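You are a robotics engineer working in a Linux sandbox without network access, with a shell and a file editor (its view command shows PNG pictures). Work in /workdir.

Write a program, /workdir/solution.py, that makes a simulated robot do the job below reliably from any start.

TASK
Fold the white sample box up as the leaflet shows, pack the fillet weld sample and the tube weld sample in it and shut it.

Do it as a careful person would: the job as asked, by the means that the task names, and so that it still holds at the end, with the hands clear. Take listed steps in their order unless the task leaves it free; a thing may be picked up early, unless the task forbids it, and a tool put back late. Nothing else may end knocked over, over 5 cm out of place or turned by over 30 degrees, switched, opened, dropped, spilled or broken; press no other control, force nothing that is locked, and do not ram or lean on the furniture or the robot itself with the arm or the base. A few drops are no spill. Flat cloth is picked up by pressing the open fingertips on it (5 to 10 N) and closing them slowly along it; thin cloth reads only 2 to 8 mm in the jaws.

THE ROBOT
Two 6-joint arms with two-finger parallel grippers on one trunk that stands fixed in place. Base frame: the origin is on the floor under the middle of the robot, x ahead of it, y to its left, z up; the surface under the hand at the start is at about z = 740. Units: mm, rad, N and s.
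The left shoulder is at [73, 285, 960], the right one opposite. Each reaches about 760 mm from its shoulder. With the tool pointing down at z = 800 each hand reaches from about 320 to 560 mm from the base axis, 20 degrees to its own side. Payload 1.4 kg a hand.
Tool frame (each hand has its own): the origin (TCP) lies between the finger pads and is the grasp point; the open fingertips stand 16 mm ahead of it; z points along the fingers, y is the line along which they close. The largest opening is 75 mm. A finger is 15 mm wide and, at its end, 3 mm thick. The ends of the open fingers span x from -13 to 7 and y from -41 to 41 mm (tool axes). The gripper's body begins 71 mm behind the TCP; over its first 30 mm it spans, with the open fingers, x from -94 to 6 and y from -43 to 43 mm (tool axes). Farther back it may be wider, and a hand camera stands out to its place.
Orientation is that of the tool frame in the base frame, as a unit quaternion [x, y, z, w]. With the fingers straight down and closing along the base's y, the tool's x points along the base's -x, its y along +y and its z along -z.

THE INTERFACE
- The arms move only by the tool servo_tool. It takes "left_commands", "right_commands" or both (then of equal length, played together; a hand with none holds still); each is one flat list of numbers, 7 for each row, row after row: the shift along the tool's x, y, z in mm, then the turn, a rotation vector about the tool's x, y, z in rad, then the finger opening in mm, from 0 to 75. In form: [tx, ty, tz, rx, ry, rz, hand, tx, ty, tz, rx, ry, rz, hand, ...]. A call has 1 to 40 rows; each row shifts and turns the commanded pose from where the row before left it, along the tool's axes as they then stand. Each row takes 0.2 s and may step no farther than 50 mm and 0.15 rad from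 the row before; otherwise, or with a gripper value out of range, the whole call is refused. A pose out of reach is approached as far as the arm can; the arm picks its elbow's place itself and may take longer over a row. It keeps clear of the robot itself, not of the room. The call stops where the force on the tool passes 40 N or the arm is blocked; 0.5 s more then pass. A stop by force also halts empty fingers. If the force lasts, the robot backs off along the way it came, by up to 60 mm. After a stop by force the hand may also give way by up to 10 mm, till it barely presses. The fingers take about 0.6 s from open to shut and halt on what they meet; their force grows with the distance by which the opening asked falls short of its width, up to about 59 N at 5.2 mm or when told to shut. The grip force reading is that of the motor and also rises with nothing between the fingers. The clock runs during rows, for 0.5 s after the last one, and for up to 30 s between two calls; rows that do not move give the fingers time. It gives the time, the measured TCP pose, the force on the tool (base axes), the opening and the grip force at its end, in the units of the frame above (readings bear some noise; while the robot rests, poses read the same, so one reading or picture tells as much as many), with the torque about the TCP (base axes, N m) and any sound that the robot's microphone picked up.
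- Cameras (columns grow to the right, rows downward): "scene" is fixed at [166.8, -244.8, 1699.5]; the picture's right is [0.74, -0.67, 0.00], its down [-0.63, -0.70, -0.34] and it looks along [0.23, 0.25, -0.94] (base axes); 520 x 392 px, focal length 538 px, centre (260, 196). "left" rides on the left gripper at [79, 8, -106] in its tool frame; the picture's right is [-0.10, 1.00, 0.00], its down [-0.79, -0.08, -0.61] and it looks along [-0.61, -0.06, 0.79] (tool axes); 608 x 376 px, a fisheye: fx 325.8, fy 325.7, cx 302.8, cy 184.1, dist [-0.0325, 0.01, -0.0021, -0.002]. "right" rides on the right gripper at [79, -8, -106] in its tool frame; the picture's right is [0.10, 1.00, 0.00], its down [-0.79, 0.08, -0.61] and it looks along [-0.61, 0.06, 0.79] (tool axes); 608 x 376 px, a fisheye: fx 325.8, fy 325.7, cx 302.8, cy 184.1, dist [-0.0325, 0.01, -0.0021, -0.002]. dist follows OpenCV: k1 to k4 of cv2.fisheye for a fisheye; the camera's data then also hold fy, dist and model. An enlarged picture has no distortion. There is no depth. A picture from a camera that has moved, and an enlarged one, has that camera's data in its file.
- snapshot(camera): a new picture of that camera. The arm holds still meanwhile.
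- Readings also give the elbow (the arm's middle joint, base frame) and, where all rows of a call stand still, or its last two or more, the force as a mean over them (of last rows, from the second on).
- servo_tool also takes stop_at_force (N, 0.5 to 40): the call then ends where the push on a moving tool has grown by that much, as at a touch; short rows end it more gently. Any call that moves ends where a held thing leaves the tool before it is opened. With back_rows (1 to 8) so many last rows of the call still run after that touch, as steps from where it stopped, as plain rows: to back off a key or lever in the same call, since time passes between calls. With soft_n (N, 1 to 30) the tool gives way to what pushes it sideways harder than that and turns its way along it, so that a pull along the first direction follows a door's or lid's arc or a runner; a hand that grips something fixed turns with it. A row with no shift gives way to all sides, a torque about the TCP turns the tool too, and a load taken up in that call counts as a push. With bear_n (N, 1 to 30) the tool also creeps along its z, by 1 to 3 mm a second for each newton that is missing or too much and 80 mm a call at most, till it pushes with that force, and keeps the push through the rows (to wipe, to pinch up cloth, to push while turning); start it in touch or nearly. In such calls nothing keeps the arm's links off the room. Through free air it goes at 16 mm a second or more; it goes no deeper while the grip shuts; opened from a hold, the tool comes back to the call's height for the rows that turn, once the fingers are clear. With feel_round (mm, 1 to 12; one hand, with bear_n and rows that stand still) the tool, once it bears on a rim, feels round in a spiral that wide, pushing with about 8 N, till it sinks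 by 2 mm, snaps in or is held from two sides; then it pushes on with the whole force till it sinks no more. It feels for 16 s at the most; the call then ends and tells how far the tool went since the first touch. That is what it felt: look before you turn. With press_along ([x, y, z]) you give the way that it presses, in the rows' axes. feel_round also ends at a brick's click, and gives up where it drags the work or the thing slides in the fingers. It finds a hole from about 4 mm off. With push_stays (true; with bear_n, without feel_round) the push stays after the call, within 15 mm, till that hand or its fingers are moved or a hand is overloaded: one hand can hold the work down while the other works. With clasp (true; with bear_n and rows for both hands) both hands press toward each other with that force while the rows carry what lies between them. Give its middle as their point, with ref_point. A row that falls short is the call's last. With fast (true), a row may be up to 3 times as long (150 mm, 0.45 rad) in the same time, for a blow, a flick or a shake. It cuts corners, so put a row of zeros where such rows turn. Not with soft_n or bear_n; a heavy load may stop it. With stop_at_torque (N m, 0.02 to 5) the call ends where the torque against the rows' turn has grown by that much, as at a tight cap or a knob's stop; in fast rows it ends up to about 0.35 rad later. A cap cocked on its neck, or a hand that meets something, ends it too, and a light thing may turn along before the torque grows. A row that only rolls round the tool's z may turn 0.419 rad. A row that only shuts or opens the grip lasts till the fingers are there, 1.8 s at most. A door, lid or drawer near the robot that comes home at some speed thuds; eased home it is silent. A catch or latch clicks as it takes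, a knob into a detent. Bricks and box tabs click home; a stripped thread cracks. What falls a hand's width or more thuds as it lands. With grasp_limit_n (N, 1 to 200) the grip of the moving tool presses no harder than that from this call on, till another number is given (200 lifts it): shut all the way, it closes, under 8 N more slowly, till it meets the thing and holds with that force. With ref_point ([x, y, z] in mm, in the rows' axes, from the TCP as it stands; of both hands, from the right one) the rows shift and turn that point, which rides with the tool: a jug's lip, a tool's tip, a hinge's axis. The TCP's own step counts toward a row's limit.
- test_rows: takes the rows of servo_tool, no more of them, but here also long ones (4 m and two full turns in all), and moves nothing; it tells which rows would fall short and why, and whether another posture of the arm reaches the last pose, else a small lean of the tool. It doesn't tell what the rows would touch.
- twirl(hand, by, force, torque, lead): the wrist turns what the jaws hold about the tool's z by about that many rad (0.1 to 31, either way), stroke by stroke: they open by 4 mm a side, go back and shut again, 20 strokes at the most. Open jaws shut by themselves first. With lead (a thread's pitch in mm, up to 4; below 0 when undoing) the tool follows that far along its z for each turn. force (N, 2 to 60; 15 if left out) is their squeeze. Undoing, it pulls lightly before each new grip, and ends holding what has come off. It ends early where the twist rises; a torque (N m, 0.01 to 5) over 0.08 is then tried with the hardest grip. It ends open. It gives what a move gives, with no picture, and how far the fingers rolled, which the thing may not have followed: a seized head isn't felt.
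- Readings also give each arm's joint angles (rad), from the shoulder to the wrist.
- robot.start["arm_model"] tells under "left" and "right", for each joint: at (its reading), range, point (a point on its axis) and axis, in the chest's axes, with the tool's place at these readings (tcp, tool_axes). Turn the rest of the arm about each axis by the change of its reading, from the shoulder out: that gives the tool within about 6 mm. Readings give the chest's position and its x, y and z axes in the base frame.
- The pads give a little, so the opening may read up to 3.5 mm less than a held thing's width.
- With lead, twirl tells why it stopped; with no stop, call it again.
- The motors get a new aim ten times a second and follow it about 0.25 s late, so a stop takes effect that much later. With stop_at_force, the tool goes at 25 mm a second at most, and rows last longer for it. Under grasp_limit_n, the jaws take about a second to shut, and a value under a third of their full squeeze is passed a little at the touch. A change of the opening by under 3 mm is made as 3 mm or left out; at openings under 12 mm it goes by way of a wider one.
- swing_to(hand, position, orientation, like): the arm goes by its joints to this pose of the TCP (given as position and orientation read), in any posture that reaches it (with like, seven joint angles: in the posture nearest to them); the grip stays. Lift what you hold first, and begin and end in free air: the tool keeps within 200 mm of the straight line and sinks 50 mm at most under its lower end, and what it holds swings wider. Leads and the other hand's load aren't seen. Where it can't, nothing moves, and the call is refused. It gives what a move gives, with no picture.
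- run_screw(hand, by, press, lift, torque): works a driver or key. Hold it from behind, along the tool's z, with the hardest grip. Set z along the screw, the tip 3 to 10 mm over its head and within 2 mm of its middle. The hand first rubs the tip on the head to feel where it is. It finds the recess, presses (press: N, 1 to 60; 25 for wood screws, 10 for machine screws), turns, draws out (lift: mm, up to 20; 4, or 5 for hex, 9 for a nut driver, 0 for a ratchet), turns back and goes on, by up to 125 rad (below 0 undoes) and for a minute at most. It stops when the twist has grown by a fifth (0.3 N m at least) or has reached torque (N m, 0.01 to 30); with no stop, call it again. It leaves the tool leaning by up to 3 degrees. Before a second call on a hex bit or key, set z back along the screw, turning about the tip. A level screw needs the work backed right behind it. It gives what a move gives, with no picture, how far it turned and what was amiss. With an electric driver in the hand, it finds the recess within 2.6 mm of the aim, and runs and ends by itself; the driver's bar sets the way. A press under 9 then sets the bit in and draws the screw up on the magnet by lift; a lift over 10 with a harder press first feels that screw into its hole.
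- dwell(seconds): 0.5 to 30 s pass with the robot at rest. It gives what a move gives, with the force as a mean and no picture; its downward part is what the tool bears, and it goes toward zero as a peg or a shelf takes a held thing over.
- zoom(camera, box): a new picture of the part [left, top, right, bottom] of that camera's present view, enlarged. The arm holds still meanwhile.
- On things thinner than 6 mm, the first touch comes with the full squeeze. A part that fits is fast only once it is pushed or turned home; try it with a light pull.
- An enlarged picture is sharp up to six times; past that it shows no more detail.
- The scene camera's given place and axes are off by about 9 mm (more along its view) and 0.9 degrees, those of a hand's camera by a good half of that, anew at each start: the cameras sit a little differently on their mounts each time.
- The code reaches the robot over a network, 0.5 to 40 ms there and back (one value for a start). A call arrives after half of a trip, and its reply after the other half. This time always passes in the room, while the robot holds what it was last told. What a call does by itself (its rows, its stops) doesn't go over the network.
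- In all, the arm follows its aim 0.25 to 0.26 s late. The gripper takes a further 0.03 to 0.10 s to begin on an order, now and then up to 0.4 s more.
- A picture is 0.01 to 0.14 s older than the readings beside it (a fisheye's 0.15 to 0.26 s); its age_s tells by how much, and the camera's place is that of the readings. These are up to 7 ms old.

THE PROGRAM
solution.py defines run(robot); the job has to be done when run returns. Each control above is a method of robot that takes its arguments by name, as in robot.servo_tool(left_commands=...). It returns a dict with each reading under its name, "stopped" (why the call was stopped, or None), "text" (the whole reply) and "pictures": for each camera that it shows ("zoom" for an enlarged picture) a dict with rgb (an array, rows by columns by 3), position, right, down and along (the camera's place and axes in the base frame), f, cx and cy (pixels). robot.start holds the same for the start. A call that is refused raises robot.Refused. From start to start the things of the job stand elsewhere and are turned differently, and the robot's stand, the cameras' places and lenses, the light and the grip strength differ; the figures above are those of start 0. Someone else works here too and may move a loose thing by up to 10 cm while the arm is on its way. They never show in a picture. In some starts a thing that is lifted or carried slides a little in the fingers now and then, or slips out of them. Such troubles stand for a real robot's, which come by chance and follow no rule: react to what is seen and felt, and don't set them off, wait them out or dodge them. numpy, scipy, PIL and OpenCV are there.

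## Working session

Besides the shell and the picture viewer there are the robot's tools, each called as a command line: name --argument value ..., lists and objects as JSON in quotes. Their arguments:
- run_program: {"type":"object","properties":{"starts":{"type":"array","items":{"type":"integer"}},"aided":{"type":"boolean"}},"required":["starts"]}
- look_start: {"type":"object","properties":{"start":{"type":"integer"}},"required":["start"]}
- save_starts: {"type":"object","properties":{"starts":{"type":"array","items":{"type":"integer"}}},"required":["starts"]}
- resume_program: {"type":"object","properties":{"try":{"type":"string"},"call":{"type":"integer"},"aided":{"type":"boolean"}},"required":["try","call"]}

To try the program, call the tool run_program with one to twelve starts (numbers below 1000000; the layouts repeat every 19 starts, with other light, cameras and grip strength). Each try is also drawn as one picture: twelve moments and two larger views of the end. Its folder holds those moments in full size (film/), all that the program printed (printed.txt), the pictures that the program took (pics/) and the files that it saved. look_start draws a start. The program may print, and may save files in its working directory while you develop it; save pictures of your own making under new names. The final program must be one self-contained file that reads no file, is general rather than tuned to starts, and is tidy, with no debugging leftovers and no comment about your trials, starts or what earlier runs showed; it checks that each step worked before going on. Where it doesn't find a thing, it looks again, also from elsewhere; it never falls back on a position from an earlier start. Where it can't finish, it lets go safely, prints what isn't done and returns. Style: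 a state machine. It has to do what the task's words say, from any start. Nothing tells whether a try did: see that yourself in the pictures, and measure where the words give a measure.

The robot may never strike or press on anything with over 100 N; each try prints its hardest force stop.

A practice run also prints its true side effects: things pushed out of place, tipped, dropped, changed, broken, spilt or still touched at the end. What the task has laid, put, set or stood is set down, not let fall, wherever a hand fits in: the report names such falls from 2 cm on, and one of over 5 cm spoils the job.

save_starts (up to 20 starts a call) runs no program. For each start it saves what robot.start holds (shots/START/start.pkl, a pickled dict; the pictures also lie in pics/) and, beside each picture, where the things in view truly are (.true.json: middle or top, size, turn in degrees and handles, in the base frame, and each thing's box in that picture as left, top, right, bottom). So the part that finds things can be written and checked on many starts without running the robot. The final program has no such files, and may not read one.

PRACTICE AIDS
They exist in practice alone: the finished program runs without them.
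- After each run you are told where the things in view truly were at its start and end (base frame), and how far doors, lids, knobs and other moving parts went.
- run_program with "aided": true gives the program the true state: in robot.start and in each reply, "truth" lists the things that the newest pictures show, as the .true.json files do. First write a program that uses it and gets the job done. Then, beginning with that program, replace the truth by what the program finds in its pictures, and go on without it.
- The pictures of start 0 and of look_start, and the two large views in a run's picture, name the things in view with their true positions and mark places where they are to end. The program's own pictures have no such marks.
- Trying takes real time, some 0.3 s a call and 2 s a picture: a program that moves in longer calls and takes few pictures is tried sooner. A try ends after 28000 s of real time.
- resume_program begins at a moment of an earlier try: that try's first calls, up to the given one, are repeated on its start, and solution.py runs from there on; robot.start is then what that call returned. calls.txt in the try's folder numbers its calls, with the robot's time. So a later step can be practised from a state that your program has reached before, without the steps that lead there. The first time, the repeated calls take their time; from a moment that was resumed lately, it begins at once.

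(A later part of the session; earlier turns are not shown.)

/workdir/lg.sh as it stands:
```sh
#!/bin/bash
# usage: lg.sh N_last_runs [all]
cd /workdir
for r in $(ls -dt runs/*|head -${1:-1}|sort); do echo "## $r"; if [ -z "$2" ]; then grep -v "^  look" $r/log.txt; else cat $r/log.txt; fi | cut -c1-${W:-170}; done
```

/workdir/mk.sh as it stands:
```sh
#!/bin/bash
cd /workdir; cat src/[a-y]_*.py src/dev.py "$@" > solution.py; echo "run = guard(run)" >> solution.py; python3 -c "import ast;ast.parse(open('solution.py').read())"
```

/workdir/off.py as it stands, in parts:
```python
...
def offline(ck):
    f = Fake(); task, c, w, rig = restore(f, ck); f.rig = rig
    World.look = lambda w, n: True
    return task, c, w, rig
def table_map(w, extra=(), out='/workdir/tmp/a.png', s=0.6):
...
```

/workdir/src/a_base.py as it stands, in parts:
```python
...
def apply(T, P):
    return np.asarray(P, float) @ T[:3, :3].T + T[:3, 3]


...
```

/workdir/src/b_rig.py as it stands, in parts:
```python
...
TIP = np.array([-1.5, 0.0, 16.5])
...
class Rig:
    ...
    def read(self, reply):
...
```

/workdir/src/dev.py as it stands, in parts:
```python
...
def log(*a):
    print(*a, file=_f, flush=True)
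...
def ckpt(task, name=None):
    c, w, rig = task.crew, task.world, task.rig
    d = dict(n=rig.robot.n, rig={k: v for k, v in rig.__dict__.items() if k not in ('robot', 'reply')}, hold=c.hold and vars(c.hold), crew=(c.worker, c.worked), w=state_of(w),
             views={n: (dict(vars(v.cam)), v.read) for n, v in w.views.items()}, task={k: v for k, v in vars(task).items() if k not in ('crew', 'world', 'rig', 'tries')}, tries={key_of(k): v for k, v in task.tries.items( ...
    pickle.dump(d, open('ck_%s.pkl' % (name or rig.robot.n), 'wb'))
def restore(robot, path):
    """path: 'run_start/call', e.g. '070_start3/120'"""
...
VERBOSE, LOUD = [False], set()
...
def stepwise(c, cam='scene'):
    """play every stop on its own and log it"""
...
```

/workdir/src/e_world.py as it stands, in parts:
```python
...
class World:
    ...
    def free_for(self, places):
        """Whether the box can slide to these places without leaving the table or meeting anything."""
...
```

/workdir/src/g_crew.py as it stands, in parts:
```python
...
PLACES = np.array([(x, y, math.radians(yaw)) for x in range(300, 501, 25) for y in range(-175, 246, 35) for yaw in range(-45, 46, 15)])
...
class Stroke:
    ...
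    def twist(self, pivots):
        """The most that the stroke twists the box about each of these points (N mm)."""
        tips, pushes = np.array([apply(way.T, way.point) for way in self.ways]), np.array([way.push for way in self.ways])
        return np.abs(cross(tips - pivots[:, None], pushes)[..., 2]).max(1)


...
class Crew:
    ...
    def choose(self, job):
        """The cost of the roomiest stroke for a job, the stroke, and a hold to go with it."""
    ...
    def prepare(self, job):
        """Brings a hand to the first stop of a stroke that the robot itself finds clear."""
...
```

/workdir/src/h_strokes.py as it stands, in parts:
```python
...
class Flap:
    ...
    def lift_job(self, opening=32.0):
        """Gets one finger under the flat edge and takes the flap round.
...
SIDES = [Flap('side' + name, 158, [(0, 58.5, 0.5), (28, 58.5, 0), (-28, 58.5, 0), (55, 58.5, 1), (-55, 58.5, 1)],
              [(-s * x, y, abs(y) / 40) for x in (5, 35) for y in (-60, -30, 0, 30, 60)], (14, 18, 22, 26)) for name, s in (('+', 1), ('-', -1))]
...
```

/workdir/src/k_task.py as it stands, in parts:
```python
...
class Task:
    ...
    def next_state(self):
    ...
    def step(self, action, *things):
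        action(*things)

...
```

```bash
cd /workdir && grep -h -B3 "under:" runs/07[3-9]*/log.txt runs/08*/log.txt | grep -v "look" | grep -v "^--" | python3 -c "
import sys,re
job='';st=''
for l in sys.stdin:
    l=l.strip()
    if l.startswith('job'): job=re.sub(r'\s+',' ',l[8:])
    elif l.startswith('under'): print(job[:62].ljust(62), re.sub(r'\s+',' ',re.sub(r'box=\S+','',l[7:]))[:110])
" | grep "S[+-]=" | head -60
```

```text
 z[ -2 0 -10] x[ 2 10 0] hold [-35 -60] z[ 0 3 -10]            S+=10 | rise [2 3 2] S+=51 | top [-4 5 -2] presses 2 S+=160 be+=-76 fe+=-76 
 z[-4 -3 -9] x[-1 9 -3] hold [-35 -60] z[ 0 3 -10]              | rise [ 3 -3 -2] S+=99 | top [ 0 4 -2] presses 1 S+=160 be+=-76 fe+=-76
r z[ 2 0 -10] x[ 2 10 0] hold [5 0] z[ 0 0 -10]                S-=9 | rise [-1 0 6] S-=57 | top [-3 -1 4] presses 4 S-=150 be-=-41 fe-=-34
r z[ 2 0 -10] x[ 0 10 0] hold [ 5 60] z[ 0 -3 -10]              | rise [ 2 0 -1] S-=105 | top [-1 -1 -2] presses 1 S-=159 be-=-71 fe-=-71
 z[ -2 0 -10] x[ -2 -10 0] hold [-35 0] z[ 3 0 -10]            S+=11 | rise [2 1 5] S+=53 | top [-4 3 0] presses 4 S+=150 be+=-31 fe+=-39
 z[-2 -3 -9] x[ 1 -9 3] hold [-35 0] z[ 3 0 -10]                | rise [ 2 -1 0] S+=98 be+=-14 | top [-2 3 -2] presses 4 S+=150 be+=-34 fe+=-42
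l z[ 2 0 -10] x[ 2 -10 0] hold [ 5 -30] z[ -2 3 -10]           S-=10 | rise [-3 -1 4] S-=53 | top [-5 0 3] presses 4 S-=150 be-=-32 fe-=-40 
l z[ 2 -3 -9] x[-1 -9 3] hold [ 5 -60] z[ 0 0 -10]              | rise [-4 -1 -4] S-=100 | top [-7 3 -1] presses 4 S-=152 be-=-39 fe-=-47
 z[ -2 0 -10] x[ -2 -10 0] hold [-35 -60] z[ 3 2 -10]          S+=12 | rise [3 1 3] S+=50 | top [-8 2 -1] presses 4 S+=152 be+=-40 fe+=-49
 z[ 2 0 -10] x[ 2 -10 0] hold [ 5 -30] z[ 0 0 -10]             S-=11 | rise [-3 1 5] S-=55 | top [-1 1 5] presses 4 S-=151 be-=-36 fe-=-45
l z[ 2 -3 -9] x[-1 -9 3] hold [ 5 -30] z[ 0 0 -10]              | rise [-3 1 -4] S-=102 | top [-7 6 -1] presses 4 S-=152 be-=-40 fe-=-48
r z[ 0 2 -10] x[-10 2 0] hold [ 0 10] z[ 0 0 -10]              S-=82 F=4 T=2 I=2 | rise [-2 -1 -1] F=0 T=-0 I=0 | top [ 3 11 5]
l z[ 0 -6 -8] x[-10 0 0] hold [ 0 -78] z[ 0 5 -8]              S+=90 S-=90 be+=90 be-=92 fe-=90 F=90 T=88 I=91 L=3 w+=90 w-=91 fl=74 | rise | top [ 1 -4 1] L=13
 z[ -2 0 -10] x[ 2 10 0] hold [-35 -30] z[ 2 3 -10]            S+=12 | rise [2 2 2] S+=51 | top [-4 2 1] presses 1 S+=160 be+=-71 fe+=-72
 z[-2 -3 -9] x[-1 9 -3] hold [-35 -30] z[ 2 3 -10]              | rise [ 2 -4 1] S+=95 | top [-5 3 -1] presses 1 S+=161 be+=-77 fe+=-77
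 z[-2 -3 -9] x[-1 9 -3] hold [-35 -30] z[ 2 3 -10]             S+=9 | rise [3 1 3] S+=52 | top [17 1 0] presses 2 S+=144 be+=-19 fe+=-19
 z[-2 -3 -9] x[-1 9 -3] hold [-35 -60] z[ 5 -3 -8]              | rise [ 2 -2 0] S+=93 | top [ 0 2 -2] presses 2 S+=160 be+=-74 fe+=-74
l z[ 2 0 -10] x[ 2 -10 0] hold [ 5 -30] z[-5 0 -8]             S-=11 | rise [-2 -1 4] S-=54 | top [-4 0 4] presses 4 S-=150 be-=-34 fe-=-43
 z[ -2 0 -10] x[ -2 -10 0] hold [-35 0] z[ 2 3 -10]            S+=12 | rise [2 0 5] S+=55 | top [-1 1 3] presses 4 S+=150 be+=-35 fe+=-43
 z[ 2 0 -10] x[ 2 -10 0] hold [35 0] z[ -3 2 -10]              S-=12 | rise [-6 1 1] S-=50 | top [-4 1 4] presses 4 S-=150 be-=-33 fe-=-42
 z[ -2 0 -10] x[ 2 -10 0] hold [-35 30] z[ 0 -3 -10]           S+=10 | rise [ 2 -1 3] S+=51 | top [-2 -2 0] presses 2 S+=161 be+=-78 fe+=-78
 z[ 2 0 -10] x[ 2 -10 0] hold [35 0] z[ -2 3 -10]              S-=11 | rise [-1 1 4] S-=57 | top [-4 2 4] presses 4 S-=150 be-=-35 fe-=-42
 z[ -2 0 -10] x[ 2 10 0] hold [-35 -30] z[ 2 3 -10]            S+=11 | rise [1 2 2] S+=51 | top [-6 4 -1] presses 2 S+=161 be+=-77 fe+=-77
 z[ 2 0 -10] x[ 2 10 0] hold [ 5 30] z[ 0 0 -10]               S-=11 | rise [-2 2 5] S-=54 | top [-2 1 5] presses 4 S-=151 be-=-43 fe-=-34
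 z[ -2 0 -10] x[ 2 10 0] hold [-35 0] z[ 2 3 -10]              S+=10 | rise [ 4 -1 3] S+=51 | top [-1 2 -2] presses 2 S+=161 be+=-76 fe+=-76 
 z[ 2 0 -10] x[ 2 10 0] hold [35 60] z[ -3 -2 -10]             S-=9 | rise [-5 -1 3] S-=48 | top [-2 0 4] presses 4 S-=153 be-=-53 fe-=-44
l z[ 0 -6 -8] x[-10 0 0] hold [ 0 -78] z[ 0 5 -8]              fe+=91 F=90 L=3 | rise | top [ 2 -6 -3] S-=89 L=7
 z[ -2 0 -10] x[ 2 10 0] hold [-35 -60] z[ 0 3 -10]            S+=10 | rise [2 1 0] S+=3 | top [-29 19 -13] presses 1
 z[ -2 0 -10] x[ 2 10 0] hold [-35 -60] z[ 0 3 -10]            S+=14 | rise [ 5 0 -2] S+=5 | top [-29 19 -13] presses 1
l z[ -2 0 -10] x[ 2 10 0] hold [-35 -60] z[ 0 3 -10]           S+=15 | rise [ 5 0 -2] S+=7 | top [-27 19 -13] presses 1
l z[ -2 0 -10] x[ 2 10 0] hold [-35 -60] z[ 0 3 -10]           S+=18 | rise [ 6 1 -1] S+=9 | top [-29 21 -13] presses 1
l z[ -2 0 -10] x[ 2 10 0] hold [-35 -60] z[ 0 3 -10]           S+=20 | rise [ 5 1 -1] S+=10 | top [-28 22 -13] presses 1
 z[ -2 0 -10] x[-2 10 0] hold [-35 30] z[ 3 0 -10]             S+=8 | rise [3 0 4] S+=52 | top [-1 -2 3] presses 4 S+=154 be+=-54 fe+=-45
 z[ 2 0 -10] x[ 2 10 0] hold [35 0] z[ -3 -2 -10]              S-=8 | rise [-2 0 6] S-=56 | top [-5 -1 5] presses 4 S-=150 be-=-42 fe-=-33
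 z[ -2 0 -10] x[ 2 -10 0] hold [-35 30] z[ 0 -3 -10]           S+=10 | rise [ 2 -2 3] S+=51 | top [ 0 -3 -1] presses 2 S+=161 be+=-77 fe+=-77
 z[ 2 0 -10] x[ 2 -10 0] hold [35 0] z[ 2 3 -10]               S-=11 | rise [2 0 5] S-=60 | top [-2 1 5] presses 4 S-=150 be-=-35 fe-=-42
```

```bash
cd /workdir && cp -r src src_bak_083 && cat > exp21.py <<'EOF'

def run(robot):
    task, c, w, rig = restore(robot, '082_start11/35')
    job = SIDES[0].lift_job()
    s = c.prepare(job); ckpt(task)
    log('along', apply(s.ways[2].T, TIP), 'twist', s.twist(c.hold.T[None, :3, 3]), 'cost', c.choose(job)[0])
    LOUD.add('fold_side')
    stepwise(c)
    task.step(task.fold_side, SIDES[0])
EOF
./mk.sh exp21.py
```

```text
(no output)
```

resume_program --try "runs/082_start11" --call 35 --aided true

```text
start 11: the program ran to its end; ended at 128 s after 59 calls; force stops 0; side effects: sample box is still touched; picture: runs/084_start11/film.png
truly, at the start (base frame, mm): white sample box middle [522.0, 235.0, 741.0], turned 25.0 degrees; fillet weld sample middle [391.0, -262.0, 749.0], turned -161.0 degrees; white sample box inside top [521.0, 237.0, 743.0], turned 25.0 degrees; tube weld sample middle [490.0, -171.0, 751.0], turned -103.0 degrees; white sample box left lid wing middle [343.0, 394.0, 741.0], turned to 0.0 degrees (shut 90.0, open 0.0); white sample box lid flap middle [387.0, 522.0, 741.0], turned to 0.0 degrees (shut 90.0, open 0.0); white sample box lid middle [430.0, 431.0, 741.0], turned to 0.0 degrees (shut 90.0, open 0.0); large ball finial middle [446.0, 620.0, 766.0], turned -90.0 degrees; white sample box left back ear middle [381.0, 288.0, 741.0], turned to 0.0 degrees (shut 90.0, open 0.0); white sample box back wall middle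 [475.0, 336.0, 741.0], turned to -0.0 degrees (shut 90.0, open 0.0); white sample box right lid wing middle [514.0, 474.0, 741.0], turned to 0.0 degrees (shut 90.0, open 0.0); white sample box left front ear middle [472.0, 93.0, 741.0], turned to -0.0 degrees (shut 90.0, open 0.0); large ball finial middle [446.0, 690.0, 766.0], turned -90.0 degrees; small ball finial middle [516.0, 620.0, 760.0], turned -90.0 degrees; white sample box left side middle [426.0, 191.0, 741.0], turned to -0.0 degrees (shut 90.0, open 0.0); white sample box right back ear middle [572.0, 378.0, 741.0], turned to 0.0 degrees (shut 90.0, open 0.0)
truly, at the end (base frame, mm): white sample box middle [385.0, 106.0, 741.0], turned 14.0 degrees; fillet weld sample middle [391.0, -262.0, 749.0], turned -161.0 degrees; white sample box inside top [385.0, 107.0, 743.0], turned 14.0 degrees; tube weld sample middle [490.0, -171.0, 751.0], turned -103.0 degrees; white sample box front wall middle [413.0, -1.0, 742.0], turned to 0.1 degrees (shut 90.0, open 0.0); white sample box left front ear middle [310.0, -25.0, 742.0], turned to 0.1 degrees (shut 90.0, open 0.0); white sample box wall top middle [421.0, -33.0, 742.0], turned to 0.0 degrees (shut 90.0, open 0.0); white sample box left side middle [283.0, 79.0, 742.0], turned to 0.0 degrees (shut 90.0, open 0.0); white sample box right side middle [487.0, 132.0, 743.0], turned to 2.3 degrees (shut 90.0, open 0.0); white sample box inner wall middle [429.0, -64.0, 742.0], turned to 0.0 degrees (shut 90.0, open 0.0); white sample box right back ear middle [460.0, 236.0, 743.0], turned to 0.0 degrees (shut 90.0, open 0.0); white sample box right front ear middle [514.0, 28.0, 743.0], turned to 0.0 degrees (shut 90.0, open 0.0); white sample box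 back wall middle [357.0, 213.0, 742.0], turned to 0.0 degrees (shut 90.0, open 0.0); white sample box left back ear middle [256.0, 184.0, 742.0], turned to 0.0 degrees (shut 90.0, open 0.0); white sample box right lid wing middle [422.0, 342.0, 742.0], turned to 0.0 degrees (shut 90.0, open 0.0); white sample box lid middle [331.0, 315.0, 742.0], turned to -0.0 degrees (shut 90.0, open 0.0)
truly, parts that move: white sample box left lid wing turns from 90 (shut) to 0 (open) degrees: 0 at the start, 0 to 0 on the way, 0 at the end; white sample box lid flap turns from 90 (shut) to 0 (open) degrees: 0 at the start, 0 to 0 on the way, 0 at the end; white sample box lid turns from 90 (shut) to 0 (open) degrees: 0 at the start, 0 to 0.1 on the way, -0 at the end; white sample box left back ear turns from 90 (shut) to 0 (open) degrees: 0 at the start, 0 to 0 on the way, 0 at the end; white sample box back wall turns from 90 (shut) to 0 (open) degrees: -0 at the start, -0.2 to -0 on the way, 0 at the end; white sample box right lid wing turns from 90 (shut) to 0 (open) degrees: 0 at the start, 0 to 0 on the way, 0 at the end; white sample box left front ear turns from 90 (shut) to 0 (open) degrees: -0 at the start, -0 to 0.1 on the way, 0.1 at the end; white sample box left side turns from 90 (shut) to 0 (open) degrees: -0 at the start, -0 to -0 on the way, 0 at the end
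```

```bash
cd /workdir && ./lg.sh 1 | head -40
```

```text
## runs/084_start11
 DRAG [350.   70.   25.4]
  -> box=390,104,742,11,0
 job 55 l z[ -2   0 -10] x[ 2 10  0] hold [-35 -60] z[  0   3 -10] 
along [124.6  34.7   2.3] twist [555.9] cost 10.265836017194825
STATE 55 t84 cpu21 fold_side side+
 job 59 l z[ -2   0 -10] x[ 2 10  0] hold [-35 -60] z[  0   3 -10] 
   sees box=390,104,741,11,0
   . l [128  34  49] off [2 0 3] push [0. 0. 0.] 
   . l [126  34  11] off [2 0 1] push [0. 0. 0.] 
   . l [125  34   4] off [ 1 -1  2] push [ 0.  0. -1.] 
   . l [121  34   5] off [-3 -1  2] push [-3.  0. -1.] 
   . l [121  34   4] off [ 2 -1  2] push [-2.  0. -2.] 
   . l [117  33   5] off [-1 -1  2] push [-6.  0. -2.] 
   . l [117  35   6] off [-1  0  1] push [-6.  0.  0.] S+=2
   . l [114  39   8] off [-4  4  1] push [-6.  0.  2.] S+=5 box=388,105,741,13,0
   . l [112  36   8] off [-5  5  1] push [-6.  0.  2.] box=387,105,741,13,0
   . l [110  37  14] off [-4  6  1] push [-5.  0.  2.] S+=11 box=387,105,742,13,0
   . l [107  40  19] off [-2  9 -7] push [-4.  0.  1.] S+=15 box=385,106,742,14,0
   . l [107  39  23] off [-3  8 -3] push [-4. -1.  4.] S+=18
   . l [82 17 39] off [-27 -14  12] push [-4. -2.  5.] S+=2 box=385,106,741,14,0
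   . l [95 24 39] off [-7 -7  2] push [ 0. -0.  0.] 
   . l [101  30  38] off [-1 -1  1] push [ 1.  0. -0.] 
   . l [98 31 45] off [ 7  0 -1] push [ 1.  1. -0.] 
   . l [94 32 45] off [ 3  1 -1] push [ 1.  1. -0.] 
   . l [53 34 51] off [-25   3   0] push [-3.  0.  1.] 
   . l [34 36 51] off [-31   5  -2] push [-4.  0.  0.] 
   . l [19 38 47] off [-34   7  -4] push [-4.  0. -1.] 
   . l [ 7 39 39] off [-35   8  -7] push [-4.  0. -2.] 
   . l [ 0 40 30] off [-30   9  -8] push [-3.  0. -3.] 
   . l [-9 46 17] off [-32  15 -13] push [-3.  0. -7.] 
   . l [-11  48   9] off [-29  17 -13] push [ -3.   0. -11.] 
   . l [-11  48   8] off [-28  17 -13] push [ -2.   0. -14.] 
   under:  | rise [ 3  1 -1]  | top [-28  17 -13] presses 1 
   . l [15 37 27] off [-13   6  -9] push [-1.  0. -1.] 
   . l [35 34 45] off [-9  3 -1] push [-1.  0. -0.] 
   . l [58 32 52] off [-4  1  0] push [-1.  0.  0.] 
   . l [84 30 51] off [ 1 -1  1] push [0. 0. 0.] 
   . l [89 31 64] off [2 0 1] push [0. 0. 0.] 
   . l [89 31 97] off [ 1  0 -1] push [0. 0. 0.] 
```

```bash
cd /workdir && cat src/e_table.py src/e_world.py off.py
```

```text
CELL = 10.0
VOXELS = np.stack(np.meshgrid(np.arange(150, 861, CELL), np.arange(-640, 641, CELL), TABLE + np.arange(0, 301, 25), indexing='ij'), -1)


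def on_table(x, y, degrees, height=0.0):
    return pose(about(UP, degrees), (x, y, height))


class Kind:
    """A kind of weld sample: its size, the height of the face that shows, how thick it is where it is gripped, and how far over the table."""

    def __init__(self, name, size, face, thickness, clearance, blots=()):
        self.name, self.size, self.thickness, self.clearance, self.blots = name, np.array(size, float), thickness, clearance, blots
        self.faces = [CUBE * self.size * [0.5, 0.5, 0] + face * UP]
        self.flanks = [CUBE * [*self.size[:2] / 2, face / 2] + face / 2 * UP]


KINDS = [Kind('fillet weld sample', (80, 40, 18), 3.0, 3.0, 6.0, [CUBE * (40, 3, 7.5) + 10.5 * UP]),
         Kind('tube weld sample', (90, 20, 20), 20.0, 20.0, 4.0)]


class Sample:
    """A weld sample that was seen, with its pose and how well its shape fitted."""

    def __init__(self, kind, T, score=0.0):
        self.kind, self.T, self.score = kind, T, score

    def moved(self, T):
        return Sample(self.kind, T @ self.T)

    def points(self):
        return apply(self.T, np.array([(x, y, 1.0) for x in np.linspace(-0.5, 0.5, 7) for y in (-0.5, 0, 0.5)]) * self.kind.size)

    def distance(self, other):
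        return np.linalg.norm(self.T[:2, 3] - other.T[:2, 3])


def steel_evidence(view, card):
    """Above zero where a picture is as blue as the samples' upper faces, which are bluer than card."""
    on_card = (cv2.dilate(card, np.ones((7, 7))) > 0) & (view.usable > 0)
    card_tone = np.percentile(view.pale[on_card], 65) if on_card.any() else 0.0
    return np.clip((view.pale - np.where(on_card, max(card_tone, 0.4) + 0.1, 0.24)) / 0.08, -1, 1)


def spot_samples(view, C, card, steel):
    """The samples that show in a view."""
    found = []
    _, _, stats, centres = cv2.connectedComponentsWithStats((steel * view.usable > 0).astype(np.uint8))
    for area, centre in zip(stats[1:, 4], centres[1:]):
        ray = C[:3, :3] @ view.cam.rays(centre)
        distance = (TABLE + 10 - C[2, 3]) / min(ray[2], -0.01)
        if ray[2] > -0.35 or not 450 < area * distance ** 2 / view.cam.f.prod() / -ray[2] < 5000:
            continue
        for kind in KINDS:
            best = (0, *(C[:2, 3] + distance * ray[:2]), 0.0)
            for reach, turns, cell in ((26, np.arange(0, 180, 12), 2.0), (6, np.arange(-9, 10, 1.5), 1.0)):
                best = best_places(view, C, steel, kind.faces, np.array(best[1:3]), reach, best[3] + np.radians(turns), cell, 7,
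                                   kind.flanks, kind.blots)[0]
            found.append(Sample(kind, pose(p=CARD * sample(card, centre) * UP) @ box_pose(best[1:]), best[0]))
    samples = []
    for new in sorted(found, key=lambda new: -new.score):
        if new.score > 0.6 and all(new.distance(old) > 32 for old in samples):
            samples.append(new)
    return samples


class Table:
    """The table's top and what stands on it: room through which a camera has seen wood is free."""

    def __init__(self):
        self.free = np.zeros(VOXELS.shape[:3], bool)
        self.wood, self.other, self.roomy, self.top, self.taken = np.zeros((5, *VOXELS.shape[:2]), np.uint8)
        self.obstacles = np.zeros((0, 3))

    def carve(self, view, C, known, samples):
        """Takes in a view, in which known marks the box."""
        Q = apply(inv(C), VOXELS)
        uv, known, square = view.cam.pixels(Q), cv2.dilate(known, np.ones((9, 9))) > 0, np.ones((3, 3))

        def shows(mask, level=slice(None)):
            return (Q[:, :, level, 2] > 40) & (sample(cv2.erode(mask * view.usable, square), uv[:, :, level]) > 0.99)

        free = shows(view.wood | known)
        for thing in samples:
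            free[np.linalg.norm(VOXELS[..., :2] - thing.T[:2, 3], axis=-1) < 72] = True
        self.free |= free
        self.roomy |= ndimage.binary_erosion(free[..., 0], square)
        self.wood |= shows(view.wood, 0)
        self.other |= shows(~view.wood & ~known, 0)
        ground = cv2.morphologyEx(self.wood & ~self.other, cv2.MORPH_OPEN, square)
        if ground.any():
            self.top = cv2.fillConvexPoly(0 * ground, cv2.convexHull(cv2.findNonZero(ground)), 1)
        self.taken = cv2.erode(self.top, square, iterations=2) & self.other & ~self.roomy
        footing = cv2.morphologyEx(self.taken * ~self.free[..., 0], cv2.MORPH_OPEN, square)
        blocked = np.logical_and.accumulate(~self.free, -1) & (footing[..., None] > 0)
        skin = blocked & ~ndimage.binary_erosion(blocked, np.ones((5, 5, 1)))
        self.obstacles = VOXELS[::2, ::2][skin[::2, ::2]] + 12 * UP

    def cells(self, points):
        index = np.round((points[..., :2] - VOXELS[0, 0, 0, :2]) / CELL).astype(int)
        return tuple(np.moveaxis(np.clip(index, 0, np.array(self.top.shape) - 1), -1, 0))

    def depth(self, points):
        """How far points are inside the table's edges."""
        return CELL * ndimage.distance_transform_edt(self.top)[self.cells(points)]

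    def gap(self, points, things):
        """How far points are from anything that stands on the table, and from these things."""
        taken = self.taken > 0
        taken[self.cells(things)] = True
        return CELL * ndimage.distance_transform_edt(~taken)[self.cells(points)]


# The filter's state: the box, its creases, the scene camera's error and, for each arm, its errors.
BOX, ANGLES, SCENE = slice(0, 3), slice(3, 17), slice(17, 23)
ARM = {'left': 23, 'right': 51}
OFFSET, SAG, FOOT, MOUNT, PLAY = 0, 6, 10, 16, 22
ARM_SIGMA = np.array([0.02, 0.02, 0.02, 0.04, 0.03, 0.03] + [0.002, 0.002, 0.015, 0.01] + [4.0] * 3 + [0.012] * 3
                     + [3.5] * 3 + [0.006] * 3 + [0.0035, 0.003, 0.003, 0.009, 0.006, 0.006])
SCENE_SIGMA = np.array([8.0, 8.0, 12.0, 0.012, 0.012, 0.012])
TABLE_MIDDLE = np.array([420.0, 40.0])
TIP_CORNER = np.array([6.0, 38.8, 16.0])
SHOVE = (40.0, 15.0)  # mm, degrees
SOUGHT_TOGETHER = [[(crease,)] for crease in CREASES[:6]] + [[('front',), ('top', 'inner')], [('back',), ('lid',)]] + [[(crease,)] for crease in CREASES[-3:]]
SETTLE = (24, 16, 10, 7, 5, 3, 3)


def skew(v):
    return np.array([[0, -v[2], v[1]], [v[2], 0, -v[0]], [-v[1], v[0], 0]])


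def joint_slip(hand, q, x, play):
    """How far the joints truly stand from their readings, and the weight's torque on the four that it bends."""
    e = x[ARM[hand]:ARM[hand] + len(ARM_SIGMA)]
    T, points, axes = arm_at(hand, q)
    p = np.moveaxis(points, -2, 0)
    masses = (((p[1] + p[2]) / 2, 1.4, 1), ((p[2] + p[3]) / 2, 1.0, 2), (p[4], 0.6, 3), (p[4] + 66 * T[..., :3, 2], 0.8, 5))
    load = np.stack([sum(-9.81e-3 * m * dot(cross(c - p[j], UP), axes[..., j, :]) for c, m, last in masses if last >= j)
                     for j in range(1, 5)], -1)
    slip = e[OFFSET:SAG] + play * e[PLAY:] + 0 * q
    slip[..., 1:5] += e[SAG:FOOT] * load
    return slip, load


def foot_error(hand, x):
    e = x[ARM[hand] + FOOT:ARM[hand] + MOUNT]
    return pose(p=e[:3]) @ turned_about(ROOT * [1, SIDE[hand], 1], e[3:])


def arm_truth(hand, read, x, play=1.0):
    """The true tool pose for a read one, and how a point riding on the tool moves with the arm's errors."""
    q = joints_for(hand, read)[0]
    slip, load = joint_slip(hand, q, x, play)
    points, axes = arm_at(hand, q)[1:]

    def jacobian(at):
        J = np.zeros((6, len(ARM_SIGMA)))
        J[:, OFFSET:SAG] = np.vstack([cross(axes, at - points).T, axes.T])
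        J[:, SAG:FOOT] = J[:, 1:5] * load
        J[:, FOOT:MOUNT] = np.eye(6)
        J[:3, FOOT + 3:MOUNT] = -skew(at - points[0])
        J[:, PLAY:] = J[:, OFFSET:SAG] * play
        return J

    return foot_error(hand, x) @ arm_at(hand, q + slip)[0], jacobian


class Belief:
    """A mean and a covariance, with how well they explained the last pictures."""

    def __init__(self, x, P):
        self.x, self.P = x.copy(), P.copy()
        self.seen, self.matched = np.zeros(len(NAMES)), np.zeros(len(NAMES))
        self.share, self.score, self.moved = 0.0, 0.0, False

    def loosen(self, index, sigma, value=None):
        """Adds doubt to one entry; with a value, starts it afresh."""
        if value is not None:
            self.x[index] = value
            self.P[index, :] = self.P[:, index] = 0
        self.P[index, index] += sigma ** 2

    def nudge(self, mm, degrees):
        """The box may have moved by about this much."""
        for index, sigma in enumerate((mm, mm, math.radians(degrees))):
            self.loosen(index, sigma)


class World:
    """What is known of the box and of the robot's own errors, kept up from pictures."""

    def __init__(self, rig):
        self.rig = rig
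        sigma = np.concatenate([[200.0, 200.0, 1.0], np.full(14, 0.3), SCENE_SIGMA, ARM_SIGMA, ARM_SIGMA])
        self.belief = Belief(np.zeros(len(sigma)), np.diag(sigma ** 2))
        self.belief.x[:2] = TABLE_MIDDLE
        self.mount = {h: pose(aim([-0.6095, -0.0598 * SIDE[h], 0.7906], [-0.787, -0.0767 * SIDE[h], -0.6124]),
                              [79.4, 7.8 * SIDE[h], -106.3]) for h in HANDS}
        self.last_look = {h: rig.at[h].copy() for h in HANDS}
        self.table, self.views, self.fixed, self.tips_seen, self.found = Table(), {}, set(CREASES), set(), False
        self.loose, self.packed = [], []  # Samples, in the base frame and in the box frame.

    @property
    def box(self):
        return box_pose(self.belief.x)

    @property
    def angles(self):
        return dict(zip(CREASES, self.belief.x[ANGLES]))

    @property
    def unclear(self):
        return [crease for crease in CREASES if self.doubt(crease) > 2.5]

    @property
    def clutter(self):
        return np.vstack([self.table.obstacles] + [thing.points() for thing in self.loose])

    def in_box(self, thing):
        return np.abs(apply(inv(self.box), thing.T[:3, 3])[:2]).max() < 70

    def doubt(self, crease):
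        return math.sqrt(self.belief.P.diagonal()[3 + CREASES.index(crease)])

    def expect(self, crease, value, sigma):
        self.belief.loosen(3 + CREASES.index(crease), sigma, value)

    def bent(self, crease, sigma):
        self.belief.loosen(3 + CREASES.index(crease), sigma)

    def nudged(self, mm, degrees):
        self.belief.nudge(mm, degrees)

    def free_for(self, places):
        """Whether the box can slide to these places without leaving the table or meeting anything."""
        home, frames = self.belief.x[BOX], panel_poses(self.angles)
        outline = np.vstack([apply(frames[NAMES[k]], [*p, 0.0]) for k, p in zip(EDGE_PANEL[::4], EDGE_PLACE[::4])])
        way = home + np.linspace(0, 1, 5)[:, None, None] * (places - home)
        turned = (outline[:, 0] + 1j * outline[:, 1]) * np.exp(1j * way[..., 2:])
        points = way[..., None, :2] + np.stack([turned.real, turned.imag], -1)
        gap = self.table.gap(points, np.vstack([np.zeros((0, 3))] + [thing.points() for thing in self.loose])).min(-1)
        depth = self.table.depth(points[..., EDGE_PANEL[::4] == 0, :]).min(-1)
        return (gap.min(0) >= np.minimum(gap[0], 25)) & (depth.min(0) >= np.minimum(depth[0], 20)) & (depth[-1] > 0)

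    def kept_play(self, hand, read):
        step = inv(self.last_look[hand]) @ read
        return 0.8 * math.exp(-np.linalg.norm(step[:3, 3]) / 150 - np.linalg.norm(rotvec(step[:3, :3])) / 0.6)

    def tool(self, hand, read=None):
        read = self.rig.at[hand] if read is None else read
        return arm_truth(hand, read, self.belief.x, self.kept_play(hand, read))[0]

    def joints(self, hand, T, play=0.0):
        """The joint readings at which the tool truly stands at T, and the arm's stretch left."""
        true, stretch = joints_for(hand, inv(foot_error(hand, self.belief.x)) @ T)
        q = true - joint_slip(hand, true, self.belief.x, play)[0]
        return true - joint_slip(hand, q, self.belief.x, play)[0], stretch

    def reading_for(self, hand, T):
        """The pose that the readings show when the tool truly stands at T."""
        rough = arm_at(hand, self.joints(hand, T)[0])[0]
        return arm_at(hand, self.joints(hand, T, self.kept_play(hand, rough))[0])[0]

    def camera(self, view, x):
        """The true place of a view's camera, and its twist by the state."""
        J = np.zeros((6, len(x)))
        if view.read is None:
            J[:, SCENE] = np.eye(6)
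            e, T = x[SCENE], view.cam.T
            return pose(rot(e[3:]) @ T[:3, :3], T[:3, 3] + e[:3]), J
        first = ARM[view.name]
        tool, jacobian = arm_truth(view.name, view.read, x)
        C = tool @ self.true_mount(view.name, x)
        J[:, first:first + len(ARM_SIGMA)] = jacobian(C[:3, 3])
        J[:3, first + MOUNT:first + MOUNT + 3] = J[3:, first + MOUNT + 3:first + PLAY] = tool[:3, :3]
        return C, J

    def true_mount(self, hand, x):
        e, M = x[ARM[hand] + MOUNT:ARM[hand] + PLAY], self.mount[hand]
        return pose(rot(e[3:]) @ M[:3, :3], M[:3, 3] + e[:3])

    def view(self, name, picture):
        """Prepares a picture: notes the hand's pose and blanks out what the robot hides."""
        cam, b = Camera(picture), self.belief
        view = View(name, cam, None if name == 'scene' else cam.T @ inv(self.mount[name]))
        if view.read is not None:
            if name not in self.tips_seen and self.rig.width[name] > 70 and self.see_fingertips(name, cam):
                self.tips_seen.add(name)
            kept = self.kept_play(name, view.read)
            part = slice(ARM[name] + PLAY, ARM[name] + len(ARM_SIGMA))
            b.x[part] *= kept
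            b.P[part, :] *= kept
            b.P[:, part] *= kept
            b.P[part, part] += (1 - kept ** 2) * np.diag(ARM_SIGMA[PLAY:] ** 2)
            self.last_look[name] = view.read
        self.blank_out(view)
        self.views[name] = view
        return view

    def blank_out(self, view):
        x = self.belief.x
        back = inv(self.camera(view, x)[0])
        hulls = [apply(back, p) for p in trunk_hulls()]
        for h in HANDS:
            if h == view.name:
                hulls += [apply(inv(self.true_mount(h, x)), p) for p in gripper_hulls(self.rig.width[h])]
            else:
                hulls += [apply(back, p) for p in arm_hulls(h, self.tool(h), self.rig.width[h])]
        view.usable = np.pad(~hull_mask(view.cam, hulls, 4)[3:-3, 3:-3], 3).astype(np.float32)

    def edges(self, view, x):
        """The edges in a view for a state, and how they shift with it."""
        C, twist = self.camera(view, x)
        edges = Edges(view, C, x[:17])
        J = edges.by_camera() @ twist
        J[:, :17] += edges.by_box()
        return edges, J

    def fit(self, views, prior, start=None, reaches=SETTLE, without=()):
        """The belief after laying the model's edges on those in the views; panels that some creases move may be left out."""
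        x = (prior.x if start is None else start).copy()
        root = np.linalg.cholesky(prior.P + 1e-12 * np.eye(len(x)))
        counted = ~MOVED[[CREASES.index(name) for name in without]].any(0)
        for reach in reaches:
            rows = []
            for view in views:
                edges, J = self.edges(view, x)
                shift, strength = edges.nearest(reach)
                rows.append((J @ root, shift, strength * edges.weight * counted[edges.panel]))
            J, shift, weight = (np.concatenate(part) for part in zip(*rows))
            pull, step = np.linalg.solve(root, prior.x - x), np.zeros(len(x))
            for width in (0.6 * reach, 0.4 * reach, 0.25 * reach):
                w = weight / (1 + ((shift - J @ step) / max(width, 1.5)) ** 2) ** 2 / (2.0 + 0.3 * reach * reach)
                information = np.eye(len(x)) + (J.T * w) @ J
                step = np.linalg.solve(information, pull + J.T @ (w * shift))
            x += root @ step
        result = Belief(x, root @ np.linalg.solve(information, root.T))
        result.P = (result.P + result.P.T) / 2
        for view in views:
            edges = Edges(view, self.camera(view, x)[0], x[:17])
            result.seen += np.bincount(edges.panel, edges.weight, len(NAMES)) * counted
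            result.matched += np.bincount(edges.panel, edges.hits(1.5), len(NAMES)) * counted
        result.share = result.matched.sum() / max(result.seen.sum(), 1.0)
        result.score = result.matched.sum() - 0.4 * result.seen.sum() - 0.5 * np.sum(np.linalg.solve(root, x - prior.x) ** 2)
        return result

    def locate(self, view, without):
        """Fits the box where it should be; if that fails, seeks it farther off, as far as it may have gone."""
        prior = self.belief
        best = self.fit([view], prior, without=without)
        spread = math.sqrt(prior.P[0, 0])
        if (best.share < 0.7 and best.seen.sum() > 25) or spread > 15:
            moved = Belief(prior.x, prior.P)
            moved.nudge(*SHOVE)
            faces = [apply(T, np.pad(outline, ((0, 0), (0, 1)))) for outline, T in zip(OUTLINES, panel_poses(self.angles).values())]
            turns = prior.x[2] + np.radians(np.arange(-180, 180, 5) if prior.P[2, 2] > 0.3 else np.arange(-32, 33, 4))
            card = np.clip((view.pale - 0.2) / 0.08, -1, 1) * ((view.light > -0.9) | view.wood)
            for _, *place in best_places(view, self.camera(view, prior.x)[0], card, faces, prior.x[:2], 110 + 2 * spread, turns, 5.0, 25)[:4]:
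                for belief, penalty in ((prior, 0), (moved, 10)):
                    other = self.fit([view], belief, np.concatenate([place, prior.x[3:]]), without=without)
                    other.score, other.moved = other.score - penalty, belief is moved
                    best = max(best, other, key=lambda b: b.score)
        return best

    def scan(self, view, x, axes, without):
        """The angles, one for each axis of creases, at which the box best fits a view; None if none stand out."""
        C, state = self.camera(view, x)[0], x[:17].copy()
        tied = [[3 + CREASES.index(name) for name in axis] for axis in axes]
        counted = ~MOVED[[CREASES.index(name) for name in without]].any(0)
        spans = [(-60, 130) if 'ear' in axis[0] else (0, 95 if axis[0] in ('top', 'back', 'lid') else 110) for axis in axes]
        grid = np.array(list(itertools.product(*(np.arange(*span, 2.2 * len(axes)) for span in spans))))
        doubts = np.maximum([self.doubt(axis[0]) for axis in axes], 6)
        scores = -np.minimum((((grid - [x[k[0]] for k in tied]) / doubts) ** 2).sum(1) / 2, 5)
        for n, angles in enumerate(grid):
            for k, angle in zip(tied, angles):
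                state[k] = angle
            edges = Edges(view, C, state)
            scores[n] += (edges.hits(1 + 1.5 * len(axes)) - 0.35 * edges.weight) @ counted[edges.panel]
        best = grid[scores.argmax()]
        return best if scores.max() > scores[np.abs(grid - best).max(1) > 14].max() + 3.5 else None

    def look(self, name):
        """Takes a picture and learns from it of the box and its creases; True if it showed the box."""
        view = self.view(name, self.rig.snap(name))
        unknown = [crease for crease in CREASES if self.doubt(crease) > 8]
        seen = self.locate(view, unknown)
        if seen.share < 0.35 and seen.seen.sum() > 25:
            return False
        misfits = {crease for k, crease in enumerate(CREASES, 1) if seen.seen[k] > 12 and seen.matched[k] < 0.3 * seen.seen[k]} - self.fixed
        prior = Belief(self.belief.x, self.belief.P)
        for group in SOUGHT_TOGETHER:
            axes = [axis for axis in group if axis[0] in unknown or misfits & set(sum(group, ()))]
            rest = [crease for crease in unknown if crease not in sum(axes, ())]
            if axes and not any(moved_by(crease, axes[0][0]) for crease in rest):
                angles = self.scan(view, seen.x, axes, rest)
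                for axis, angle in zip(axes, () if angles is None else angles):
                    for k in (3 + CREASES.index(crease) for crease in axis):
                        prior.loosen(k, 4.0, angle)
                        seen.x[k], unknown = angle, rest
        if seen.moved:
            prior.nudge(*SHOVE)
        seen = self.fit([view], prior, seen.x, SETTLE[2:], unknown)
        fits = seen.share > 0.45 and seen.matched.sum() > (20 if prior.P[0, 0] < 15 ** 2 else 60)
        if fits:
            self.belief, self.found = seen, True
        return fits

    def clarity(self, hand, T, creases):
        """How well a hand's camera would show the box and these creases from a true pose."""
        view, x = copy.copy(self.views[hand]), self.belief.x
        view.read = self.reading_for(hand, T)
        self.blank_out(view)
        edges = Edges(view, self.camera(view, x)[0], x[:17])
        shifts = np.abs(edges.by_box()[:, [3 + CREASES.index(crease) for crease in creases]])
        return np.log(1 + edges.weight @ shifts).sum() / max(len(creases), 1) + math.log(1 + min(edges.weight.sum(), 150))

    def spot(self, name, survey=False):
        """The samples in a camera's last picture; the list of loose ones is brought up to date. A survey also maps the table."""
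        view = self.views[name]
        C = self.camera(view, self.belief.x)[0]
        card = Edges(view, C, self.belief.x[:17]).card
        steel = steel_evidence(view, card)
        found = spot_samples(view, C, card, steel)
        loose = [new for new in found if all(old.moved(self.box).distance(new) > 40 for old in self.packed)]
        for old in self.loose:
            uv = view.cam.pixels(apply(inv(C), old.points()))
            gone = sample(view.usable * view.wood, uv).min() > 0.99
            if not gone and all(old.distance(new) > 40 or (survey and new.score < old.score - 0.05) for new in found):
                loose = [new for new in loose if old.distance(new) > 40] + [old]
        self.loose = sorted(loose, key=lambda thing: -thing.score)
        if survey:
            self.table.carve(view, C, card, self.loose)
        return found

    def see_fingertips(self, hand, cam):
        """Finds how the hand's camera sits from where the open fingertips show; True if both did."""
        b = self.belief
        corners = np.array([TIP_CORNER * [1, s, 1] + [0, s * (self.rig.width[hand] - 75) / 2, 0] for s in (1, -1)])

        def shown(x):
            return cam.pixels(apply(inv(self.true_mount(hand, x)), corners))

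        found = [fingertip(cam.rgb, uv) for uv in shown(b.x)]
        if any(tip is None for tip in found):
            return False
        J = np.zeros((4, len(b.x)))
        for k in range(ARM[hand] + MOUNT, ARM[hand] + PLAY):
            step = 1e-3 * np.eye(len(b.x))[k]
            J[:, k] = (shown(b.x + step) - shown(b.x)).ravel() / 1e-3
        miss = (np.array(found) - shown(b.x)).ravel()
        S = J @ b.P @ J.T + 0.6 ** 2 * np.eye(4)
        if miss @ np.linalg.solve(S, miss) > 25:
            return False
        gain = b.P @ J.T @ np.linalg.inv(S)
        b.x += gain @ miss
        b.P -= gain @ S @ gain.T
        return True


def fingertip(rgb, near, reach=30):
    """The point of the dark finger that rises into the window round near, or None."""
    left, top = int(near[0]) - reach, int(near[1]) - reach
    zoom = 4
    grey = cv2.resize(rgb[top:top + 2 * reach + 20, left:left + 2 * reach, 0].astype(np.float32), None,
                      fx=zoom, fy=zoom, interpolation=cv2.INTER_CUBIC)
    dark, light = np.percentile(grey[-20 * zoom:], 15), np.median(grey[:reach * zoom])
    if light < 1.6 * dark + 15:
        return None
    count, labels, stats, _ = cv2.connectedComponentsWithStats((grey < (dark + light) / 2).astype(np.uint8))
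    rising = [k for k in range(1, count) if stats[k, 1] + stats[k, 3] == len(grey) and stats[k, 1] > 2 * zoom]
    if not rising:
        return None
    k = max(rising, key=lambda k: stats[k, 4])
    row = stats[k, 1]
    widths = [np.sum(labels[min(row + d * zoom, len(grey) - 1)] == k) / zoom for d in (2, 12)]
    if not (3 < widths[0] < 12 and 9 < widths[1] < 24):
        return None
    column = np.flatnonzero(labels[row + zoom] == k).mean()
    return np.array([left + (column + 0.5) / zoom - 0.5, top + row / zoom - 0.5])
# offline: restore a checkpoint on a robot that follows its commands exactly
import glob, os, sys
os.makedirs('/workdir/tmp/off', exist_ok=True); os.chdir('/workdir/tmp/off')
for f in sorted(glob.glob('/workdir/src/[a-y]_*.py')) + ['/workdir/src/dev.py']: exec(compile(open(f).read(), f, 'exec'))
import time
def log(*a): print(*a)
class Fake:
    Refused = RuntimeError
    start = {}
    def reply(self):
        r = dict(text='', stopped=None); rig = self.rig
        for h in HANDS:
            T = rig.goal[h]
            r.update({h + '_position': T[:3, 3], h + '_orientation': Rotation.from_matrix(T[:3, :3]).as_quat(), h + '_force': [0] * 3, h + '_torque': [0] * 3,
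                      h + '_width': rig.opening[h], h + '_gripper_force': 0, h + '_joint angles': np.insert(joints_for(h, T)[0], 2, 0)})
        return r
    def test_rows(self, **k): return dict(text='')
    def servo_tool(self, **k): return self.reply()
def offline(ck):
    f = Fake(); task, c, w, rig = restore(f, ck); f.rig = rig
    World.look = lambda w, n: True
    return task, c, w, rig
def table_map(w, extra=(), out='/workdir/tmp/a.png', s=0.6):
    im = np.zeros((int(900 * s), int(1300 * s), 3), np.uint8)
    def px(P): P = np.asarray(P); return np.stack([(650 - P[..., 1]) * s, (900 - P[..., 0]) * s], -1).astype(int)
    for P in VOXELS[..., 0, :][w.table.top > 0]: cv2.circle(im, tuple(px(P).tolist()), 3, (60, 110, 150), -1)
    for P in w.table.obstacles: cv2.circle(im, tuple(px(P).tolist()), 2, (0, 0, int(80 + (P[2] - 740) / 2)), -1)
    for T, o in zip(panel_poses(w.angles).values(), OUTLINES): cv2.polylines(im, [px(apply(w.box @ T, np.pad(o, ((0, 0), (0, 1)))))], True, (255, 255, 255))
    for t in w.loose:
        for P in t.points(): cv2.circle(im, tuple(px(P).tolist()), 1, (255, 200, 0), -1)
    for h in HANDS:
        for P, r in zip(arm_balls(h, joints_for(h, w.tool(h))[0], w.rig.width[h]), RADII): cv2.circle(im, tuple(px(P).tolist()), int(r * s), (0, 200, 0), 1)
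    for P in extra: cv2.circle(im, tuple(px(P).tolist()), 2, (255, 0, 255), -1)
    if out: cv2.imwrite(out, im)
    return im
```

```bash
cd /workdir && cat > t51.py <<'EOF'
exec(open('/workdir/off.py').read())
task,c,w,rig=offline('082_start14/144')
im=table_map(w,out=None,s=0.5)
sc=cv2.imread('/workdir/shots/14/pics/'+[f for f in os.listdir('/workdir/shots/14/pics') if 'scene.png' in f][0])
H=max(im.shape[0],sc.shape[0]); out=np.zeros((H,im.shape[1]+sc.shape[1],3),np.uint8); out[:im.shape[0],:im.shape[1]]=im; out[:sc.shape[0],im.shape[1]:]=sc
cv2.imwrite('/workdir/tmp/a.png',out)
print(task.next_state(), w.angles)
free=w.free_for(PLACES); print(free.sum(), len(PLACES)); print((PLACES[free]*[1,1,57.3]).round().tolist()[:60])
for t in w.loose: print(t.kind.name,t.T[:2,3],t.score)
EOF
python3 t51.py; grep -v "^  look" runs/082_start14/log.txt | cut -c1-150 | uniq | head -40
```

```text
(<bound method Task.turn_ear of <__main__.Task object at 0x7fb8809c5160>>, <__main__.Ear object at 0x7fb880ee3610>) {'side+': np.float64(79.16743520144674), 'side-': np.float64(88.08772046547973), 'back ear+': np.float64(92.94060120525869), 'back ear-': np.float64(-20.97915664647652), 'front ear+': np.float64(-22.941186360935763), 'front ear-': np.float64(-15.871842205613564), 'front': np.float64(0.04312184900424763), 'top': np.float64(0.08764672218948676), 'inner': np.float64(0.09974408961645433), 'back': np.float64(0.022120088030631768), 'lid': np.float64(-0.059784035088527004), 'wing+': np.float64(0.025045917411687695), 'wing-': np.float64(-0.029115156905636385), 'flap': np.float64(-0.004539111764715251)}
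13 819
[[300.0, 140.0, 30.0], [300.0, 140.0, 45.0], [300.0, 175.0, 30.0], [300.0, 175.0, 45.0], [300.0, 210.0, 30.0], [300.0, 210.0, 45.0], [300.0, 245.0, 45.0], [325.0, 140.0, 45.0], [325.0, 175.0, 30.0], [325.0, 175.0, 45.0], [325.0, 210.0, 45.0], [350.0, 175.0, 45.0], [350.0, 210.0, 45.0]]
tube weld sample [515.1 -56.3] 0.0
fillet weld sample [ 464.5 -141.2] 0.0
STATE 0 t0 cpu0 survey
STATE 35 t32 cpu4 fold_side side+
 job 44 l z[ -2   0 -10] x[-2 10  0] hold [-35  30] z[  3   0 -10] 
   under: S+=8 box=320,123,741,47,0 | rise [3 0 4] S+=52 | top [-1 -2  3] presses 4 S+=154 be+=-54 fe+=-45
  = S+=90 be+=-27 fe+=-23 | est S+=89 be+=-27 fe+=-23
STATE 68 t83 cpu9 fold_side side-
 job 82 r z[  2   0 -10] x[ 2 10  0] hold [35  0] z[ -3  -2 -10] 
   under: S-=8 | rise [-2  0  6] S-=56 | top [-5 -1  5] presses 4 S-=150 be-=-42 fe-=-33
  = S-=88 be-=-21 fe-=-16 | est S-=88 be-=-23 fe-=-15
STATE 109 t150 cpu11 turn_ear back ear+
 job 123 l z[ -1   0 -10] x[5 9 0] hold [-30 -50] z[  0   0 -10] 
  = S+=87 be+=45 | est be+=46
STATE 126 t186 cpu13 squash_ear back ear+
 job 138 l z[  0   0 -10] x[ 0 10  0] hold [ -30 -170] z[  0   0 -10] 
  = S+=79 be+=92 box=320,123,742,48,0 | est S+=79 be+=93
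STATE 144 t220 cpu15 turn_ear back ear-
 TROUBLE 144 no room to work on the back ear-
STATE 151 t229 cpu16 turn_ear back ear-
 TROUBLE 151 no room to work on the back ear-
STATE 153 t231 cpu16 turn_ear back ear-
 TROUBLE 153 no room to work on the back ear-
STATE 155 t233 cpu17 turn_ear back ear-
 TROUBLE 155 no room to work on the back ear-
STATE 155 t233 cpu17 turn_ear back ear-
 TROUBLE 155 no room to work on the back ear-
END t237 cpu18 turn ear failed (no room to work on the back ear-) S+=79 S-=88 be+=92 be-=-21 fe+=-23
```

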